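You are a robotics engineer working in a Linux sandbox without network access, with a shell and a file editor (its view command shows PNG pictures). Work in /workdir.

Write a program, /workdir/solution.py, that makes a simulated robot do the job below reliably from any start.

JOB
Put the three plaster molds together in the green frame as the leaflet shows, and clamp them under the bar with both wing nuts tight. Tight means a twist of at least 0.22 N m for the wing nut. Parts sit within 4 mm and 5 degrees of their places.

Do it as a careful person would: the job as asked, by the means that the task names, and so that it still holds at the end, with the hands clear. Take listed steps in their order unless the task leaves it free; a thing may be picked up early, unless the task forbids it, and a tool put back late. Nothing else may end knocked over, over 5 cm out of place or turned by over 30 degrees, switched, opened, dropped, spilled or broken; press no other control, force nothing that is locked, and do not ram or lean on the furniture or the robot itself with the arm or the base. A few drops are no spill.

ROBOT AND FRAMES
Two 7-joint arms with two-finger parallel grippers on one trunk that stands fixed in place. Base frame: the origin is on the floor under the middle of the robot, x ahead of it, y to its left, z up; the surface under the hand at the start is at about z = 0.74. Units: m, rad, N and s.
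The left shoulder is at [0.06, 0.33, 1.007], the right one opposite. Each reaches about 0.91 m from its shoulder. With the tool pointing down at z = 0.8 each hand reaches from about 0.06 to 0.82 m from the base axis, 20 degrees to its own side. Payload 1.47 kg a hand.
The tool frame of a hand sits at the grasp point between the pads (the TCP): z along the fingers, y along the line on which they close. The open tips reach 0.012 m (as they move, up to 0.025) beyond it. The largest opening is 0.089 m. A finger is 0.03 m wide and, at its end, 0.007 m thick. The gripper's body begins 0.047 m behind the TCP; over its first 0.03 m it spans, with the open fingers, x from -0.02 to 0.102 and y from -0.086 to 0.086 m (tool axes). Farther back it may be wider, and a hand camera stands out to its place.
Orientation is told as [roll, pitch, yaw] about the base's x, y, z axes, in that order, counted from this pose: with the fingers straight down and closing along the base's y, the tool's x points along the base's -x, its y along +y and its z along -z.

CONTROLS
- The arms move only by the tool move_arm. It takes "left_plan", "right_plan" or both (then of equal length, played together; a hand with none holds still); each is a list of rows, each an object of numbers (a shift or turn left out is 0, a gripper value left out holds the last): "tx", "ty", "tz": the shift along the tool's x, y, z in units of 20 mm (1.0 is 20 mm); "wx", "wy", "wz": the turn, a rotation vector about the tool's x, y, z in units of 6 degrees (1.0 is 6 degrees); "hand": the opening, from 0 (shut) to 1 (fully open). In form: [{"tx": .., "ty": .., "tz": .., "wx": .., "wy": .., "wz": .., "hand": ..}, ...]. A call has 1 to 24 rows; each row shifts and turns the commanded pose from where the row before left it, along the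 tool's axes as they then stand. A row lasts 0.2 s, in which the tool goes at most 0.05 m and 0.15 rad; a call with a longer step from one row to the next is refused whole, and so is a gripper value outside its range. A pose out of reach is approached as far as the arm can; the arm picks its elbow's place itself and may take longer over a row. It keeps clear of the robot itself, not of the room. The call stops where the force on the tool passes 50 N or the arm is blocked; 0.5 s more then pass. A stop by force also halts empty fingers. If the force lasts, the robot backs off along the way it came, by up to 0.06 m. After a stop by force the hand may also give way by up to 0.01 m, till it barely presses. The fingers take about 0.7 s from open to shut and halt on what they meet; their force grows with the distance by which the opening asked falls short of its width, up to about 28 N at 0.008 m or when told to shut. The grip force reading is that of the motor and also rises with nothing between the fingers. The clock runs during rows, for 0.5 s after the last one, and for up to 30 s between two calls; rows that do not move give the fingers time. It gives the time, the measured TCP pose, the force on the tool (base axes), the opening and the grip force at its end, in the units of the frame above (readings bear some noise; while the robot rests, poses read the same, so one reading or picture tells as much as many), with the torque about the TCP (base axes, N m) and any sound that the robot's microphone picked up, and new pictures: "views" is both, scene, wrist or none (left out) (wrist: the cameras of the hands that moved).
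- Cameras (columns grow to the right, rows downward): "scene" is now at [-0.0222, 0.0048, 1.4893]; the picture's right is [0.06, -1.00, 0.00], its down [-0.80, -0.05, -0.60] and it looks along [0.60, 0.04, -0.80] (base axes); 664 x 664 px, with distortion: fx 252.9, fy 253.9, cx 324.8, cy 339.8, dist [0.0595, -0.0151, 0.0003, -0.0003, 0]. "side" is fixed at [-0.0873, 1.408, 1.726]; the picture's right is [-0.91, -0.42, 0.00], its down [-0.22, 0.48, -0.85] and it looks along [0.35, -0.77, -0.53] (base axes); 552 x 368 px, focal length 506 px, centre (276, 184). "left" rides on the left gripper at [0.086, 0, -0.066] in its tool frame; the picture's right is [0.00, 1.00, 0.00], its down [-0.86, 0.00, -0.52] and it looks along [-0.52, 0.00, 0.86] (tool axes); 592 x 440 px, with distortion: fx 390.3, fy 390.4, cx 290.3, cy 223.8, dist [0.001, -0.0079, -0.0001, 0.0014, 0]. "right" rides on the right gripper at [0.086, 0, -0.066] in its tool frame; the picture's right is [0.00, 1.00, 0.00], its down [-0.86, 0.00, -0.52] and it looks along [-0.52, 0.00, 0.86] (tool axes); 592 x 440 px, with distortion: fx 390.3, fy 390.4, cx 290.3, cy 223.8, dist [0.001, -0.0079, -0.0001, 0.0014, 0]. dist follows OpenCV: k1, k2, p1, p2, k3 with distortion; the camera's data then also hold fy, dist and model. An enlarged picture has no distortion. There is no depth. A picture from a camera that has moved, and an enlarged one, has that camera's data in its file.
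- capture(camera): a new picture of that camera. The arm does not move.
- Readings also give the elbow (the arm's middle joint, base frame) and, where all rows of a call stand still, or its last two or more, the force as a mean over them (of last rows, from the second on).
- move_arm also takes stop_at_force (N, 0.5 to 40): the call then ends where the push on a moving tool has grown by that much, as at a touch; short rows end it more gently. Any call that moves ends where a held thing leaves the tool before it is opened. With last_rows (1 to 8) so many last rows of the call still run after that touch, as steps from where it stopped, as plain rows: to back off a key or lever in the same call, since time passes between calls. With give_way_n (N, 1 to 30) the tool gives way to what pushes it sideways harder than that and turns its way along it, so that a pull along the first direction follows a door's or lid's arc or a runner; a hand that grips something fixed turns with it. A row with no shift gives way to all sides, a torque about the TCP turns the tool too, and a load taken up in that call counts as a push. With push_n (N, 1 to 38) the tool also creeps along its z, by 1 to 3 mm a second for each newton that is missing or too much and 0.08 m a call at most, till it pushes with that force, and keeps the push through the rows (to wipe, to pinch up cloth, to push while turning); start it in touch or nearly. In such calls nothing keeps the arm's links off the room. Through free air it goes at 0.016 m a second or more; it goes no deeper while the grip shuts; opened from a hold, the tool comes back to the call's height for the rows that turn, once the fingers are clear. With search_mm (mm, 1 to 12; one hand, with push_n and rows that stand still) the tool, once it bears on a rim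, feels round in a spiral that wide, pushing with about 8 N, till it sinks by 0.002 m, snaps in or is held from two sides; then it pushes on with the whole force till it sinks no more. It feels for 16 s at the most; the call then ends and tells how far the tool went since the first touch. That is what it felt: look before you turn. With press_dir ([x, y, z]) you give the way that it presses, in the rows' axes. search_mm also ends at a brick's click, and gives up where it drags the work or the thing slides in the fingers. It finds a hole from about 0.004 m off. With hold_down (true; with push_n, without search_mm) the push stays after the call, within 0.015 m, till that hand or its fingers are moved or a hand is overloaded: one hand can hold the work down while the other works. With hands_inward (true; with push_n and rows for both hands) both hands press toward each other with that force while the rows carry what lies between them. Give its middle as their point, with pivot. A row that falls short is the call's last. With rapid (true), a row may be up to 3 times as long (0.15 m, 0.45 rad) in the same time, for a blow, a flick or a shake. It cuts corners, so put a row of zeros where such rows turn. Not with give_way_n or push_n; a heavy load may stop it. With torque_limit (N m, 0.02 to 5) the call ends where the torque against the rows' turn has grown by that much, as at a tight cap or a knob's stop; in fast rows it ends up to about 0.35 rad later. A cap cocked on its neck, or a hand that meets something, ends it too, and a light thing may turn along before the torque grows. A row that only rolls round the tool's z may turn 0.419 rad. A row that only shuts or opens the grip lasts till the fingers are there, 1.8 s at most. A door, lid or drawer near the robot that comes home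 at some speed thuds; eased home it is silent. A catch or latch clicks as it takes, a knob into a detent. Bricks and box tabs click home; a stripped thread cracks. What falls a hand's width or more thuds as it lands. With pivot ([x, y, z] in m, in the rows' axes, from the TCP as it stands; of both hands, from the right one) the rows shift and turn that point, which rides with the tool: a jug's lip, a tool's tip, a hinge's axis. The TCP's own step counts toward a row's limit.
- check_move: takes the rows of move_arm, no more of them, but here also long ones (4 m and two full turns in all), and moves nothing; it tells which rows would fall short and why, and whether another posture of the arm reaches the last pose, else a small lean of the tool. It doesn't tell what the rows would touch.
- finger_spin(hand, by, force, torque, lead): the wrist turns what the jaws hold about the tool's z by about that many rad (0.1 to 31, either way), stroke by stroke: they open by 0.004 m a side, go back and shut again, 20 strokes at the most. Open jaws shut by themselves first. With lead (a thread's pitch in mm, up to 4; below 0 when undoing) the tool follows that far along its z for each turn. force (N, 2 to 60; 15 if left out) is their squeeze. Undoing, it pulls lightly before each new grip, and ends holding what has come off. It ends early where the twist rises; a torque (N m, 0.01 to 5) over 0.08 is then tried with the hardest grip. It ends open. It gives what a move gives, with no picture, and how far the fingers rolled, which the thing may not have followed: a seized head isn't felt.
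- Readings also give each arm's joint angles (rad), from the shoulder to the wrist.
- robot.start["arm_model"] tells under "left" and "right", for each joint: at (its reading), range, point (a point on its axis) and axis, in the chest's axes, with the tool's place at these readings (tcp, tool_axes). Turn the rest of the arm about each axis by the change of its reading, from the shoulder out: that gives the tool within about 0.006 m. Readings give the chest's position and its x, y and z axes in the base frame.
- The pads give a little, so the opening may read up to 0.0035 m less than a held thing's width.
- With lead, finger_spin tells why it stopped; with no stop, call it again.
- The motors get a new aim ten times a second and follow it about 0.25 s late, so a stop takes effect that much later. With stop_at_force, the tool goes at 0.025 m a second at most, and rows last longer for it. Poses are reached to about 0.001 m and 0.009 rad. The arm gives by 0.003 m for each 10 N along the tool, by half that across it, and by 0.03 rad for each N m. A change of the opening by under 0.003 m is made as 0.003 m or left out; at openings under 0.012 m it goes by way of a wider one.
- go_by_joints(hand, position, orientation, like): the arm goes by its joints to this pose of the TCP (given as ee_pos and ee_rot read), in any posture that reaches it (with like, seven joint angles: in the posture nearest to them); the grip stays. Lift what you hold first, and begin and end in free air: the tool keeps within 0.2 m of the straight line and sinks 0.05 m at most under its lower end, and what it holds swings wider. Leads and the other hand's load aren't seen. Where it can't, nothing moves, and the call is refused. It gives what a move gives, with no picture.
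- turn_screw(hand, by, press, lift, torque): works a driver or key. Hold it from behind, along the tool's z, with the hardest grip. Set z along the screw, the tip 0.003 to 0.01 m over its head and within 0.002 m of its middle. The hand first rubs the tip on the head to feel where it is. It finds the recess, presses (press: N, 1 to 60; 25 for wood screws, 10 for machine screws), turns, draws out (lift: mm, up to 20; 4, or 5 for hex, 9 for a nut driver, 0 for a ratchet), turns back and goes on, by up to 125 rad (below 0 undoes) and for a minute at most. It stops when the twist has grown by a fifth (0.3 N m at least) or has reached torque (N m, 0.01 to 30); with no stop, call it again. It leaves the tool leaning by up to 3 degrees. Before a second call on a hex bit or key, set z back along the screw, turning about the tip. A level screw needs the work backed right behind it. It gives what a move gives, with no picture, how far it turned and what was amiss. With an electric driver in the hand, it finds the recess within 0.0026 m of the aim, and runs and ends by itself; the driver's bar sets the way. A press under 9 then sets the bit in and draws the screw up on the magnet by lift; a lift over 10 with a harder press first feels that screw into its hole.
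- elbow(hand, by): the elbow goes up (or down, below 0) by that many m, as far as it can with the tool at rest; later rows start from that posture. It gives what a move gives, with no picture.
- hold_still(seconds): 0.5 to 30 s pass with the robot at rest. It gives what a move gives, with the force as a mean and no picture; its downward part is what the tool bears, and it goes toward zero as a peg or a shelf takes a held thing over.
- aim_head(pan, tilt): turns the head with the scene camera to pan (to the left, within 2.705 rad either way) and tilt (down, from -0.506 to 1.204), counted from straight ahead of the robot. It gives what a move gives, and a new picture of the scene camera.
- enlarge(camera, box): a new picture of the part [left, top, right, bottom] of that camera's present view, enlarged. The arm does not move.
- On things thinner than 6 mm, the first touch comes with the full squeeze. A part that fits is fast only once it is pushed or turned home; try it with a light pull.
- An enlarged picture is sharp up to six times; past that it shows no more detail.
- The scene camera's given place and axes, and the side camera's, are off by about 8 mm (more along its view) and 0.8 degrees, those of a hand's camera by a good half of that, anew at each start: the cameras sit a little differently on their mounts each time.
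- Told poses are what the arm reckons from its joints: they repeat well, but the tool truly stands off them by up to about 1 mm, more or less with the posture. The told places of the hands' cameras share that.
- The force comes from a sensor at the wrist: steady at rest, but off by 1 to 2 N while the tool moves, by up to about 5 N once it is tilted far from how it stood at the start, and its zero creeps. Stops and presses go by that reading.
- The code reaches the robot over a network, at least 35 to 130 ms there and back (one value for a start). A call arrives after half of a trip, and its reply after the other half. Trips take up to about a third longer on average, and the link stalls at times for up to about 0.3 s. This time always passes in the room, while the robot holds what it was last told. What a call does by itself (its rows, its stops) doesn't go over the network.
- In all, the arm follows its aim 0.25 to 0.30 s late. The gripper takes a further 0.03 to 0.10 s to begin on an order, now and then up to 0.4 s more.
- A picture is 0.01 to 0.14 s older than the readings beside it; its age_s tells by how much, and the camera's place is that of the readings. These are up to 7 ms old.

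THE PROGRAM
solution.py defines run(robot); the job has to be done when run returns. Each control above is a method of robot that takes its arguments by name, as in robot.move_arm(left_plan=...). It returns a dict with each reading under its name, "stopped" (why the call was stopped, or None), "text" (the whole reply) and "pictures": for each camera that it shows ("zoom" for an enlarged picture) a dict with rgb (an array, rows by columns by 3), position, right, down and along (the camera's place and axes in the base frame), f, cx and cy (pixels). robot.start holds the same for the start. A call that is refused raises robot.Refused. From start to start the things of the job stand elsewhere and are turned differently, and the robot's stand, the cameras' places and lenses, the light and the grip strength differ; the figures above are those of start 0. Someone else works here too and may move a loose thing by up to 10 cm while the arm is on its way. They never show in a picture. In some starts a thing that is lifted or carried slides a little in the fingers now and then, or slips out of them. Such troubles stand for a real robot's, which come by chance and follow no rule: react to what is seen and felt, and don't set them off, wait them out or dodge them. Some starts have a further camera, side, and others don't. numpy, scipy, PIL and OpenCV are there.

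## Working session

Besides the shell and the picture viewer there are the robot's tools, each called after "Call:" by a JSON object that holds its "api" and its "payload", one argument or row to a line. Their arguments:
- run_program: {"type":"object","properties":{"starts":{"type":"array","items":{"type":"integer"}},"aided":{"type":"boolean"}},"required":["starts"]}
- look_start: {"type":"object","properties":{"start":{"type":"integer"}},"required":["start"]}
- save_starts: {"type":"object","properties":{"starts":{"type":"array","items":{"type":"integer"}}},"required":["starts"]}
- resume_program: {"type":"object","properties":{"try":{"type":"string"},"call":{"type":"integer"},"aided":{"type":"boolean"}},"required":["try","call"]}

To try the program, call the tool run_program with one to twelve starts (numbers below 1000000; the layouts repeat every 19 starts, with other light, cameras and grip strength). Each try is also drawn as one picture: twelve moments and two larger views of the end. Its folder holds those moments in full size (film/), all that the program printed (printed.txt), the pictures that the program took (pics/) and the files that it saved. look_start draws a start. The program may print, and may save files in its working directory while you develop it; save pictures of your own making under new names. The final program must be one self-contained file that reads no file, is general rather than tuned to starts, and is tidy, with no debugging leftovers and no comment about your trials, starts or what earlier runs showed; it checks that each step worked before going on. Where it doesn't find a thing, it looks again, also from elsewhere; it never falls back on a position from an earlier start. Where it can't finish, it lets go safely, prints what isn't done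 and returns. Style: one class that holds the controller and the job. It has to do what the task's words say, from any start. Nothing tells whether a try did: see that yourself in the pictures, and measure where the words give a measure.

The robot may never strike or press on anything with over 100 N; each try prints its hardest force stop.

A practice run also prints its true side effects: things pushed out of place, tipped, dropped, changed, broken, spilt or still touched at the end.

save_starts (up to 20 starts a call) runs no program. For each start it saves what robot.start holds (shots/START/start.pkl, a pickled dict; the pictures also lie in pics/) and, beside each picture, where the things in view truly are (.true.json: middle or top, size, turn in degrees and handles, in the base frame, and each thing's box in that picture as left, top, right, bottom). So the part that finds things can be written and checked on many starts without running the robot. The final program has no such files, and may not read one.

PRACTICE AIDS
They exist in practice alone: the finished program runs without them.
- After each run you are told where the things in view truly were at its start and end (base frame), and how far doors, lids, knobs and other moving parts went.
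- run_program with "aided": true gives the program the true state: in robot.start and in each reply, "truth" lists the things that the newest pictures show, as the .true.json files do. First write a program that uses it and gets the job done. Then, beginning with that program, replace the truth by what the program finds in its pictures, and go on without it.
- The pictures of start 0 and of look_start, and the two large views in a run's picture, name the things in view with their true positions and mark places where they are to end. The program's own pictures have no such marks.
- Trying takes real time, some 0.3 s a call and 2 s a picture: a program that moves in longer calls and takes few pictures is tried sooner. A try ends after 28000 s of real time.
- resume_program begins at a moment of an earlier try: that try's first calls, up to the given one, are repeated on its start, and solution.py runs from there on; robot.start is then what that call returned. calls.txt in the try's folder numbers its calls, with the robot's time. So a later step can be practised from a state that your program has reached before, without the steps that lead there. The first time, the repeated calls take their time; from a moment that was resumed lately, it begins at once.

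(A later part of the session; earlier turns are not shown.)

```bash
cd /workdir; sed -n 480,1000p solution.py
```

```text
        steps = iter(np.linalg.solve(normal, pull).reshape(-1, 6))
        for item, _ in loose:
            set_pose(item, nudged(item.pose, next(steps)))
        sways = [s @ from_twist(next(steps)) for s in sways]
        for hand in hands:
            mounts[hand] = mounts[hand] @ from_twist(next(steps))
        for view, base, s in zip(views, bases, sways):
            view.pose = (view.told @ mounts[view.hand] if hands else base) @ s


def rate(views, item, scene):
    """How well the pictures bear a thing out: the shares of its edges and of its colour that
    they show, and the length of edge (m) that is in sight."""
    hits, colours, tint = [np.zeros(0)], [np.zeros(0)], KINDS[item.kind].tint
    for view in views:
        points, pixels, normals = edges_in(view, item, scene)
        if len(points) >= 12:
            slack = max(0.8, 0.6 * MM * view.f / np.linalg.norm(item.pose[:3, 3] - view.pose[:3, 3]))
            offset, trust = edge_offsets(view, pixels, normals, min(7, int(3 * slack) + 2))
            hits.append(np.minimum(3 * trust, 1) * np.exp(-0.5 * (offset / slack) ** 2))
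            inward = pixels + 3 * unit(pixels.mean(0) - pixels)
            colours.append(sample(view.tints[tint], inward[None])[0] / 255 if tint else np.ones(1))
    hits, colours = np.concatenate(hits), np.concatenate(colours)
    return Record(edges=hits.sum() / (len(hits) + 1), colour=colours.sum() / (len(colours) + 1),
                  length=len(hits) * item.body.step)


def merit(item):
    return (item.rating.edges - 0.3) * item.rating.length


def refined(views, kind, place, scene, stiff=stiffness([10, 10, 6, 8, 8, 8]), reaches=(9, 7, 6, 4, 3, 3)):
    """A thing fitted to the pictures from a rough pose, with its rating."""
    item = thing(kind, place)
    adjust(views, [(item, stiff)], scene, reaches)
    item.rating = rate(views, item, scene)
    return item


def slid(views, place, rise):
    """A pose raised along the line of sight, unless that is near level, so that it looks much the same."""
    sight = unit(sum(unit(place[:3, 3] - view.pose[:3, 3]) * (project(view, place[:3, 3])[1] + 0.01) for view in views))
    return shift(*rise * sight[:2] * sight[2] / max(sight[2] ** 2, 0.1), rise) @ place


def floor_gaps(body, place, scene):
    """How far each level that a thing may lie on, over the board or beside it, is over its bottom."""
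    board = scene[1]
    beyond = (np.abs(moved(inverse(board.pose), place[:3, 3])) - board.body.high)[:2].max()
    levels = FLOORS if abs(beyond) < body.radius else FLOORS[:1] if beyond > 0 else FLOORS[1:]
    return levels - lowest(body, place)


def floor_gap(body, place, scene):
    return min(floor_gaps(body, place, scene), key=abs)


def likeliest_rest(views, nut, scene):
    """A nut is too small to show its tilt well: it is tried on each of the rests that it is near."""
    best, least = nut.pose, rate(views, nut, scene).edges - 0.04
    for rest, spin in product(KINDS["nut"].rests, KINDS["nut"].spins):
        way = nut.pose @ inverse(rest @ spin)
        yaw = np.degrees(np.arctan2(way[1, 0] - way[0, 1], way[0, 0] + way[1, 1]))
        place = shift(*nut.pose[:3, 3]) @ turn("z", yaw) @ rest @ spin
        if apart(place, nut.pose)[1] < 40:
            place = slid(views, place, floor_gap(nut.body, place, scene))
            fit = refined(views, "nut", place, scene, LEVEL, (12, 9, 7, 5, 4, 3))
            if fit.rating.edges > least:
                best, least = fit.pose, fit.rating.edges
    return best


def settle(views, item, scene):
    """Levels a thing that seems nearly level, and sets it on the floor that it is near: heights are
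    known better than they are seen."""
    upwards, others = item.pose[2, :3], but(scene, item)
    item.pose = slid(views, item.pose, max(0.0, floor_gaps(item.body, item.pose, scene)[0] - 0.002))
    if item.kind == "nut":
        item.pose = likeliest_rest(views, item, others)
    elif np.abs(item.body.corners @ (upwards - np.rint(upwards))).max() < 1.7 * MM:
        item.pose = item.pose @ pose(Rotation.align_vectors([upwards], [np.rint(upwards)])[0].as_matrix())
        adjust(views, [(item, LEVEL)], others, (7, 5, 4, 3))
    gap = floor_gap(item.body, item.pose, scene)
    if -0.0045 < gap < 0.003:
        item.pose = slid(views, item.pose, gap)


# ---------------------------------------------------------------- searching

def outline_mask(view, items):
    mask = np.zeros(view.size[::-1], np.uint8)
    for item in items:
        for solid in item.body.solids:
            hull = cv2.convexHull(project(view, moved(item.pose, solid))[0].clip(-2000, 3000).astype(np.int32))
            cv2.fillConvexPoly(mask, hull, 1)
            cv2.polylines(mask, [hull], True, 1, 30 if item.body.radius > 0.3 else 6)
    return mask


def colour_map(views, tint, height, scene):
    """Over MAP at that height: the share of the views that show a colour clear of the scene's things."""
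    total = 0.0
    for view in views:
        clear = 1 - outline_mask(view, view.fingers + [item for item in scene if item.kind != "board"])
        layers = cv2.merge([clear * view.tints[tint], 255 * clear])
        pixels, inside = project(view, MAP + height * UP)
        total = total + sample(layers, pixels) * inside[..., None] / 255
    return total[..., 0] / (total[..., 1] + 0.3)


def edge_fields(view, middle, scale, half):
    """Around a pixel, rescaled: for each of 8 directions, how near (0 to 100) an edge runs that way."""
    warp = np.c_[scale * np.eye(2), half - scale * middle]
    image = cv2.GaussianBlur(view.image, (0, 0), 0.6 / scale) if scale < 0.6 else view.image
    patch = cv2.warpAffine(image, warp, (2 * half, 2 * half), borderMode=cv2.BORDER_REPLICATE)
    dx, dy = cv2.Sobel(patch, cv2.CV_32F, 1, 0), cv2.Sobel(patch, cv2.CV_32F, 0, 1)
    gain = 4 * max(1.0, scale)
    edges = cv2.Canny((gain * dx).astype(np.int16), (gain * dy).astype(np.int16), 60, 120, L2gradient=True)
    way = np.arctan2(2 * (dx * dy).sum(2), (dx * dx - dy * dy).sum(2)) * 4 / np.pi
    gaps = [cv2.distanceTransform(((edges == 0) | (np.abs((way - k + 4) % 8 - 4) > 0.9)).astype(np.uint8),
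                                  cv2.DIST_L2, 3) for k in range(8)]
    return (100 / (1 + np.minimum(gaps, 99) ** 2 / 5)).astype(np.uint8)


def search(views, kind, spot, rotations, span, floors, scene):
    """For each rotation the best place of a thing near a spot, by its edges; best first."""
    body = KINDS[kind].body
    grain = 0.3 * MM + body.radius / 65
    steps = np.arange(-span, span + grain, 1.5 * grain)
    shifts = np.stack(np.meshgrid(steps, steps, np.array(floors) - floors[0]), -1).reshape(-1, 3)
    trials = [thing(kind, set_on(body, rotation, *spot[:2], floors[0])) for rotation in rotations]
    scores, centre = np.zeros((len(trials), len(shifts))), trials[0].pose[:3, 3]
    for view in views:
        middle = project(view, centre)[0]
        scale = moved(inverse(view.pose), centre)[2] / view.f / grain
        slides = np.rint(scale * (project(view, centre + shifts)[0] - middle)).astype(int)
        wide, half = np.abs(slides).max(), int(1.4 * body.radius / grain)
        windows = sliding_window_view(edge_fields(view, middle, scale, half + wide), (2 * wide + 1,) * 2, (1, 2))
        for k, trial in enumerate(trials):
            _, pixels, normals = edges_in(view, trial, scene)
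            at = np.rint(scale * (pixels - middle) + half).astype(int).clip(0, 2 * half - 1)
            way = np.rint(np.arctan2(normals[:, 1], normals[:, 0]) * 8 / np.pi).astype(int) % 8
            total = windows[way[::2], at[::2, 1], at[::2, 0]].sum(0, dtype=np.uint16)
            scores[k] += total[slides[:, 1] + wide, slides[:, 0] + wide] / 50 - 0.4 * len(at)
    return [shift(*shifts[scores[k].argmax()]) @ trials[k].pose for k in np.argsort(-scores.max(1), kind="stable")]


def attitudes(kind, stage):
    """The rotations to try: first upright, then on the other faces, then leaning on something, then any."""
    known = KINDS[kind]
    leans = [turn("z", -a) @ turn("x", 16) @ turn("z", a) for a in range(0, 360 // len(known.spins), 45)]
    rests = (known.rests[:known.usual], known.rests[known.usual:],
             [lean @ rest for lean in leans for rest in known.rests[:known.usual]],
             [turn("xy", (a, b)) for a in range(0, 360, 30) for b in (-60, -30, 0, 30, 60)])[stage]
    step = np.degrees(4 * MM / known.body.radius + 0.04) * (1 + (stage > 2))
    return [turn("z", yaw) @ rest for rest in rests
            for yaw in np.arange(0, 360 / len(known.spins) if abs(rest[2, 2]) > 0.999 else 360, step)]


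def alike(kind, a, b, distance, degrees):
    """Whether two poses of a thing look the same, within so much."""
    return any((np.array(apart(a @ spin, b)) < (distance, degrees)).all() for spin in KINDS[kind].spins)


def distinct(kind, places, count, degrees):
    """The first so many of the places that differ in attitude."""
    kept = []
    for place in places:
        if len(kept) < count and not any(alike(kind, place, other, 1.0, degrees) for other in kept):
            kept.append(place)
    return kept


def is_convincing(item, least):
    return item.rating.edges > least and item.rating.colour > 0.35 and item.rating.length > 6 * item.body.radius


def right_way_round(views, item, scene):
    """A half turned end for end has nearly the same edges: the best of its four ways."""
    flips = [turn(axis, 180) for axis in "xyz"] if item.kind == "half" else []
    return max([item] + [refined(views, "half", item.pose @ flip, scene) for flip in flips], key=merit)


def recognise(views, kinds, spot, floor, scene, span=0.03):
    """The thing on a floor near a spot that the pictures bear out best, or None if they don't show the spot."""
    views = [view for view in views if in_sight(view, spot[None], scene)[0]]
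    views = sorted(views, key=lambda view: np.linalg.norm(project(view, spot)[0] - view.centre + (0, 40)))[:5]
    floors = floor + np.array([-0.012, -0.006, 0.0])
    found = []
    for stage in range(0 if not views else 3 if "nut" in kinds else 4):
        for kind in kinds:
            places = search(views[:3], kind, spot, attitudes(kind, stage), span, floors, scene)
            found += [refined(views, kind, place, scene) for place in distinct(kind, places, 3, 25)]
        if max(found, key=merit).rating.edges > 0.68:
            break
    return right_way_round(views, max(found, key=merit), scene) if found else None


def strongest(votes, blur, tried):
    """The place and strength of the strongest patch in a colour map, away from the spots tried."""
    votes = cv2.GaussianBlur(votes, (0, 0), blur / 0.003)
    for spot in tried:
        votes[np.linalg.norm(MAP[..., :2] - spot[:2], axis=2) < 0.035] = 0.0
    at = np.unravel_index(votes.argmax(), votes.shape)
    return MAP[at], votes[at]


def lacking(scene, kinds):
    return [kind for kind in kinds if sum(item.kind == kind for item in scene) < KINDS[kind].count]


def find_parts(views, scene, allowed):
    """Adds to the scene the lacking small parts that the pictures show on the allowed part of MAP:
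    first the plain ones, then doubtful ones, then those on other things."""
    groups = ((("collar",), 0.013, 0.013, 0.35), (("foot", "half"), 0.023, 0.013, 0.35), (("nut",), 0.008, 0.008, 0.15))
    over_frame = (np.abs(moved(inverse(scene[0].pose), MAP)[..., :2]) < (0.18, 0.07)).all(2)
    passes = [(0.62, False, BOARD, allowed), (0.48, False, BOARD, allowed), (0.55, True, BOARD, allowed)]
    passes += [(0.58, True, floor, allowed & over_frame) for floor in FLOORS[3:]]
    for (least, on_others, floor, area), (kinds, height, blur, faint) in product(passes, groups):
        tried, tint = [], KINDS[kinds[0]].tint
        while lacking(scene, kinds) and len(tried) < (4 if floor == BOARD else 2):
            known = [item for item in scene if not on_others or KINDS[item.kind].tint == tint]
            spot, strength = strongest(colour_map(views, tint, floor + height, known) * area, blur, tried)
            if strength < faint:
                break
            item = recognise(views, lacking(scene, kinds), spot + (floor + height) * UP, floor, scene)
            if item and is_convincing(item, least) and is_vacant(item, scene):
                settle(views, item, scene)
                scene.append(item)
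            else:
                tried.append(spot)


def is_vacant(item, scene):
    """Whether no known thing lies where a new one is thought to be."""
    core = moved(item.pose, 0.6 * item.body.corners)
    return not any(apart(item.pose, other.pose)[0] < 0.015
                   or (clearance(other.body, moved(inverse(other.pose), core)) < 0).mean() > 0.2
                   for other in scene if other.kind != "board")


def find_large(views, kind, spot, yaws, span, scene, floor=BOARD):
    """A large thing that stands upright near a spot, turned by one of the yaws."""
    views = [view for view in views if in_sight(view, spot[None], [])[0]]
    views.sort(key=lambda view: np.linalg.norm(project(view, spot)[0] - view.centre))
    rotations = [turn("z", yaw) for yaw in yaws]
    for part in (1, 0.4, 0.2):
        place = search(views[:4], kind, spot, rotations, part * span, [floor], scene)[0]
        spot = place[:3, 3]
    return thing(kind, place)


def patch_of(views, tint, scene):
    """The cells of MAP in the strongest large patch of a colour; None if there is none."""
    votes = colour_map(views, tint, 0.765, scene)
    spot, strength = strongest(votes, 0.03, [])
    patches = cv2.connectedComponents((cv2.GaussianBlur(votes, (0, 0), 3) > 0.35).astype(np.uint8))[1]
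    near = (np.linalg.norm(MAP - spot, axis=2) < 0.03) & (patches > 0)
    return MAP[patches == np.bincount(patches[near]).argmax()] if strength > 0.2 and near.any() else None


def find_by_colour(views, kind, scene):
    """The frame or the bar, from the patch of its colour; None if there is none."""
    cells = patch_of(views, KINDS[kind].tint, scene)
    if cells is None:
        return None
    axis = np.linalg.svd(cells - cells.mean(0), full_matrices=False)[2][0]
    yaw = np.degrees(np.arctan2(axis[1], axis[0])) % 180 - 180
    return find_large(views, kind, cells.mean(0) + 0.765 * UP, yaw + np.arange(-8, 9, 2), 0.06, scene)


def find_setting(views, overview, mounts):
    """Calibrates the hands' cameras, and gives frame, board, leaflet and bar; nothing without the frame."""
    frame = find_by_colour(views, "frame", [])
    if frame is None:
        return []
    yaws = heading(frame.pose) + np.arange(-30, 31, 2)
    leaflet = find_large([overview], "leaflet", moved(frame.pose, np.array([0, 0.19, 0])), yaws, 0.12, [], TABLE)
    bar = find_by_colour(views, "bar", [frame, leaflet])
    scene = [frame, leaflet] + [bar] * (bar is not None)
    adjust(views, [(item, FLAT) for item in but(scene, leaflet)], scene, (20, 16, 12, 10, 7, 5, 4), 0.5, mounts)
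    boards = [find_large(some, "board", frame.pose[:3, 3], yaws[10:-10], 0.15, scene, TABLE)
              for some in ([overview], views)]
    for item in boards + [leaflet]:
        adjust(views, [(item, SLIDING)], scene, (24, 24, 16, 16, 10, 7, 5))
    return [frame, max(boards, key=lambda board: rate(views, board, scene).edges)] + scene[1:]


def find_rag(views):
    """The orange rag as an obstacle, in a list that is empty if there is none."""
    cells = patch_of(views, "orange", [])
    if cells is None:
        return []
    middle = cells.mean(0)
    solid = np.r_[cells - middle, 0.7 * (cells - middle) + 0.08 * UP] / MM
    return [Record(body=shape([solid[ConvexHull(solid).vertices]], []), pose=shift(*middle + TABLE * UP))]


def on_table(board):
    """The part of MAP that isn't beyond the table's front edge, which the board lies close to."""
    return moved(inverse(board.pose), MAP)[..., 1] > -0.2


def refit(views, item, scene):
    """The fit of a known thing to views from afar; a loose block that fits poorly may have tipped over."""
    others = but(scene, item)
    fit = refined(views, item.kind, item.pose, others, RESTING)
    if item.kind == "nut":
        return refined(views, "nut", likeliest_rest(views, fit, others), others, LEVEL, (3,))
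    if item.kind != "bar" and item.slot is None and 0.4 < fit.rating.edges < 0.62:
        other = recognise(views, [item.kind], fit.pose[:3, 3], BOARD, others, 0.02)
        if other and is_convincing(other, 0.62) and is_vacant(other, others):
            return other
    return fit


def follow_thing(view, item, scene, stiff, nudges=()):
    """The best fit of a thing to a close view, from its pose and, if need be, from the nudged ones."""
    fits, others = [], but(scene, item)
    for guess in [item.pose] + [nudge @ item.pose for nudge in nudges]:
        rough = thing(item.kind, guess)
        adjust([reduced(view, 3)], [(rough, stiff)], others, (12, 9, 6, 4))
        fits += [refined([view], item.kind, place, others, stiff, CLOSE_REACHES) for place in (guess, rough.pose)]
        if max(fits, key=merit).rating.edges > 0.8:
            break
    return max(fits, key=merit)


def follow_held(view, item, scene, tool, width, play):
    """The fit of a thing in the fingers, where it may slide and swing, and wobble by some degrees. Shut
    fingers hide too much of a nut for a wide search. A change in height is trusted only if it is clear;
    a nut is too small to show one."""
    if width < 0.006:
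        fit = refined([view], item.kind, item.pose, but(scene, item),
                      stiffness([3, 1, 1, play, 4, play], tool[:3, :3]), CLOSE_REACHES)
    else:
        tips = tool @ shift(z=finger_tip(width) - 0.008)
        slips = [tips @ slip @ inverse(tips) for slip in (shift(z=0.008), turn("y", 14), turn("y", -14))]
        fit = follow_thing(view, item, scene, stiffness([5, 1, 5, play, 8, play], tool[:3, :3]), slips)
    rise = fit.pose[2, 3] - item.pose[2, 3] - SWELL
    doubt = 1.0 if item.kind == "nut" else np.exp(-(rise / (1.6 * MM)) ** 2)
    fit.pose = slid([view], fit.pose, -SWELL - doubt * rise)
    return fit


def tippings(item):
    """The ways in which a block may have tipped, with one side on a rim."""
    base = item.pose @ shift(z=item.body.low[2])
    return [base @ shift(z=0.002) @ turn(axis, angle) @ inverse(base) for axis in "xy" for angle in (-7, 7)]


def follow_resting(view, item, scene):
    """The fit of a thing at rest; a nut may have tipped over."""
    others = but(scene, item)
    fit = follow_thing(view, item, scene, RESTING, tippings(item) if item.kind != "nut" else ())
    if item.kind == "nut":
        fit = refined([view], "nut", likeliest_rest([view], fit, others), others, LEVEL, (3,))
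        floor = lowest(item.body, item.pose) + floor_gap(item.body, item.pose, scene)
        if fit.rating.edges < 0.68:
            other = recognise([view], ["nut"], item.pose[:3, 3], max(floor, BOARD), others, 0.02)
            better = other and is_convincing(other, fit.rating.edges + 0.04) and is_vacant(other, others)
            fit = other if better else fit
    settle([view], fit, others)
    return fit


def fit_askew(views, nut, scene):
    """The fit of a nut to close views from several sides, whichever way it leans."""
    turns = [from_twist(np.r_[0, 0, 0, np.radians(angles)]) for angles in product(range(-45, 46, 15), repeat=3)
             if np.linalg.norm(angles) < 50]
    floors, others = lowest(nut.body, nut.pose) + np.arange(-8, 9) * MM, but(scene, nut)
    rotations = [way @ pose(nut.pose[:3, :3]) for way in turns]
    found = search(views, "nut", nut.pose[:3, 3], rotations, 0.008, floors, others)
    fits = [thing("nut", place) for place in distinct("nut", found, 8, 18)]
    for fit in fits:
        swayed = [Record(**vars(view)) for view in views]
        adjust(swayed, [(fit, stiffness([5, 5, 5, 12, 12, 12]))], others, (9, 7, 6, 5, 4, 3, 3), 0.5)
        fit.rating = rate(swayed, fit, others)
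    return max(fits, key=merit)


def follow_level(view, nut, scene):
    """The fit of a nut whose height and tilt are known."""
    fit = follow_thing(view, nut, scene, LEVEL)
    fit.pose = slid([view], fit.pose, nut.pose[2, 3] - fit.pose[2, 3])
    return fit


def follow_neighbour(view, item, scene):
    """Fits a resting thing anew if the view shows it well; gives whether it may still be there."""
    if rate([view], item, scene).length < 6 * item.body.radius:
        return True
    fit = refined([view], item.kind, item.pose, but(scene, item), stiffness([2, 2, 2, 1.5, 1.5, 3]))
    if fit.rating.edges < 0.55 and item.slot is not None:
        fit = max(fit, follow_thing(view, item, scene, RESTING, tippings(item)), key=merit)
    if fit.rating.edges > 0.55:
        item.pose = fit.pose
        settle([view], item, scene)
    return fit.rating.edges > 0.33


def frame_share(views, frame, scene, least):
    """The share of the edges of the frame and its riders that the views bear out; 1 if they show less
    than the least length."""
    ratings = [rate(views, item, scene) for item in [frame] + frame.riders]
    length = sum(rating.length for rating in ratings)
    return sum(rating.edges * rating.length for rating in ratings) / length if length > least else 1.0


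def follow_frame(views, frame, scene, least=0.5):
    """Fits the frame and its riders anew, far only if that is clearly better; gives their share."""
    if frame_share(views, frame, scene, least) < 1:
        adjust(views, [(frame, stiffness([1, 1, 0.01, 0.001, 0.001, 0.25]))], scene, (5, 4, 3))
    near, share = frame.pose, frame_share(views, frame, scene, least)
    best, needed = near, max(share + 0.08, 0.45)
    for x, y in ((0, 0), (2.5, 0), (-2.5, 0), (0, 2.5), (0, -2.5)) if share < 0.65 else ():
        set_pose(frame, near @ shift(x * MM, y * MM))
        reaches = (7, 5, 4, 3) if x or y else (12, 9, 7, 5, 4, 3)
        adjust(views, [(frame, stiffness([3, 3, 0.01, 0.001, 0.001, 0.5]))], scene, reaches)
        far = frame_share(views, frame, scene, 0.0)
        if far > needed:
            best, needed = frame.pose, far
    set_pose(frame, best)
    return frame_share(views, frame, scene, least)


# ---------------------------------------------------------------- arms

TOOL_DOWN = turn("y", 180)
SIDE = {"left": 1, "right": -1}
REACH = 0.633


def arm_chain(model, chest):
    """An arm's joint screws and tool pose in the base frame."""
    axes = unit(np.array(model["axis"])) @ chest[:3, :3].T
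    tool = pose(Rotation.from_matrix(np.array(model["tool_axes"]).T).as_matrix(), model["tcp"])
    return Record(at=np.array(model["at"]), limits=np.array(model["range"]), axes=axes,
                  cross=np.array([np.cross(np.eye(3), a) for a in axes]),
                  points=moved(chest, np.array(model["point"])), tool=chest @ tool,
                  wrist=moved(inverse(tool), np.array(model["point"][4])),
                  sense=np.sign(np.dot(model["axis"][6], tool[:3, 2])))


def forward(chain, joints):
    """Tool poses, joint points and Jacobians for a batch of joint angles."""
    angle = (joints - chain.at)[..., None, None]
    spins = np.eye(3) + np.sin(angle) * chain.cross + (1 - np.cos(angle)) * (chain.cross @ chain.cross)
    links = np.tile(np.eye(4), (len(joints), 7, 1, 1))
    links[..., :3, :3] = spins
    links[..., :3, 3] = chain.points - np.einsum("bjik,jk->bji", spins, chain.points)
    for j in range(1, 7):
        links[:, j] = links[:, j - 1] @ links[:, j]
    axes = np.einsum("bjik,jk->bji", links[..., :3, :3], chain.axes)
    points = np.einsum("bjik,jk->bji", links[..., :3, :3], chain.points) + links[..., :3, 3]
    tools = links[:, 6] @ chain.tool
    jacobians = np.concatenate([np.cross(axes, tools[:, None, :3, 3] - points), axes], axis=2)
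    return tools, points, jacobians.transpose(0, 2, 1)


def follow(chain, joints, goals, rounds):
    """Damped least squares towards the goals, the elbow rising; gives joints and what is left."""
    for _ in range(rounds + 1):
        tools, points, jac = forward(chain, joints)
        spin = Rotation.from_matrix(goals[:, :3, :3] @ tools[:, :3, :3].transpose(0, 2, 1)).as_rotvec()
        error = np.c_[goals[:, :3, 3] - tools[:, :3, 3], spin]
        rise = np.zeros_like(joints)
        rise[:, :3] = np.cross(jac[:, 3:, :3].transpose(0, 2, 1), points[:, 3:4] - points[:, :3])[..., 2]
        pull = error - np.einsum("bij,bj->bi", jac, rise)
        pull = np.linalg.solve(jac @ jac.transpose(0, 2, 1) + 1e-4 * np.eye(6), pull[..., None])
        step = rise + (jac.transpose(0, 2, 1) @ pull)[..., 0]
        joints = joints + step / np.maximum(1.0, np.abs(step).max(1, keepdims=True) / 0.4)
    return joints, np.linalg.norm(error * (1, 1, 1, 0.2, 0.2, 0.2), axis=1)


def postures(chain, goals):
    """Elbow-up joint angles for tool poses, and the room (rad) that each leaves to the arm's limits."""
    out = goals[:, :3, 3] - 0.25 * goals[:, :3, 2] - chain.points[0]
    joints = np.tile([0.0, 0.1, 0.0, 1.9, 0.0, 1.1, 0.0], (len(goals), 1))
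    joints[:, 0] = np.arctan2(out[:, 1], out[:, 0]) * np.sign(chain.axes[0, 2])
    spin = forward(chain, joints)[0][:, :3, :3].transpose(0, 2, 1) @ goals[:, :3, :3]
    joints[:, 6] = chain.sense * np.arctan2(spin[:, 1, 0] - spin[:, 0, 1], spin[:, 0, 0] + spin[:, 1, 1])
    joints, error = follow(chain, joints, goals, 14)
    joints = (joints + np.pi) % (2 * np.pi) - np.pi
    room = np.minimum(joints - chain.limits[:, 0], chain.limits[:, 1] - joints) - (0, 0, 0, 0.1, 0.5, 0, 0.25)
    room[:, [3, 5]] = np.minimum(room[:, [3, 5]], joints[:, [3, 5]] - (0.85, 0.15))
    return joints, np.where(error < 0.003, room.min(1), -1.0)


def within_reach(chain, tools):
    """The tool poses, drawn level towards the shoulder where they would stretch the arm."""
    tools = np.array(tools)
    for _ in range(4):
        inward = chain.points[0] - tools[..., :3, 3]
        x, y, z = np.einsum("...ji,...j->i...", tools[..., :3, :3], inward)
        stretch = np.hypot(np.hypot(x, y) - np.hypot(*chain.wrist[:2]), z - chain.wrist[2])
        tools[..., :3, 3] += np.maximum(stretch - REACH, 0)[..., None] * unit(inward * (1, 1, 0))
    return tools


def glide(start, goal, step=0.045, swing=0.14):
    """Poses from start to goal: straight, tipping the shortest way while rolling about the tool."""
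    za, zb = start[:3, 2], goal[:3, 2]
    tip = unit(np.cross(za, zb)) * np.arccos(np.clip(za @ zb, -1, 1))
    rest = (Rotation.from_rotvec(tip).as_matrix() @ start[:3, :3]).T @ goal[:3, :3]
    roll, way = np.arctan2(rest[1, 0], rest[0, 0]), goal[:3, 3] - start[:3, 3]
    count = int(max(np.linalg.norm(way) / step, np.hypot(np.linalg.norm(tip), roll) / swing)) + 1
    return [pose(Rotation.from_rotvec(s * tip).as_matrix() @ start[:3, :3], start[:3, 3] + s * way)
            @ turn("z", np.degrees(s * roll)) for s in np.arange(1, count + 1) / count]


def route(chain, joints, start, goal, step):
    """Poses from start to goal as the arm passes them when its joints turn evenly, the elbow up."""
    first, (last, room) = follow(chain, joints[None], start[None], 8)[0], postures(chain, goal[None])

    def way(count):
        tools = forward(chain, np.linspace(first[0], last[0], count + 1))[0]
        errors = np.linspace(offset_of(start, tools[0]), offset_of(goal, tools[-1]), count + 1)
        return [nudged(tool, error) for tool, error in zip(tools, errors)]

    if room[0] < -0.5:
```

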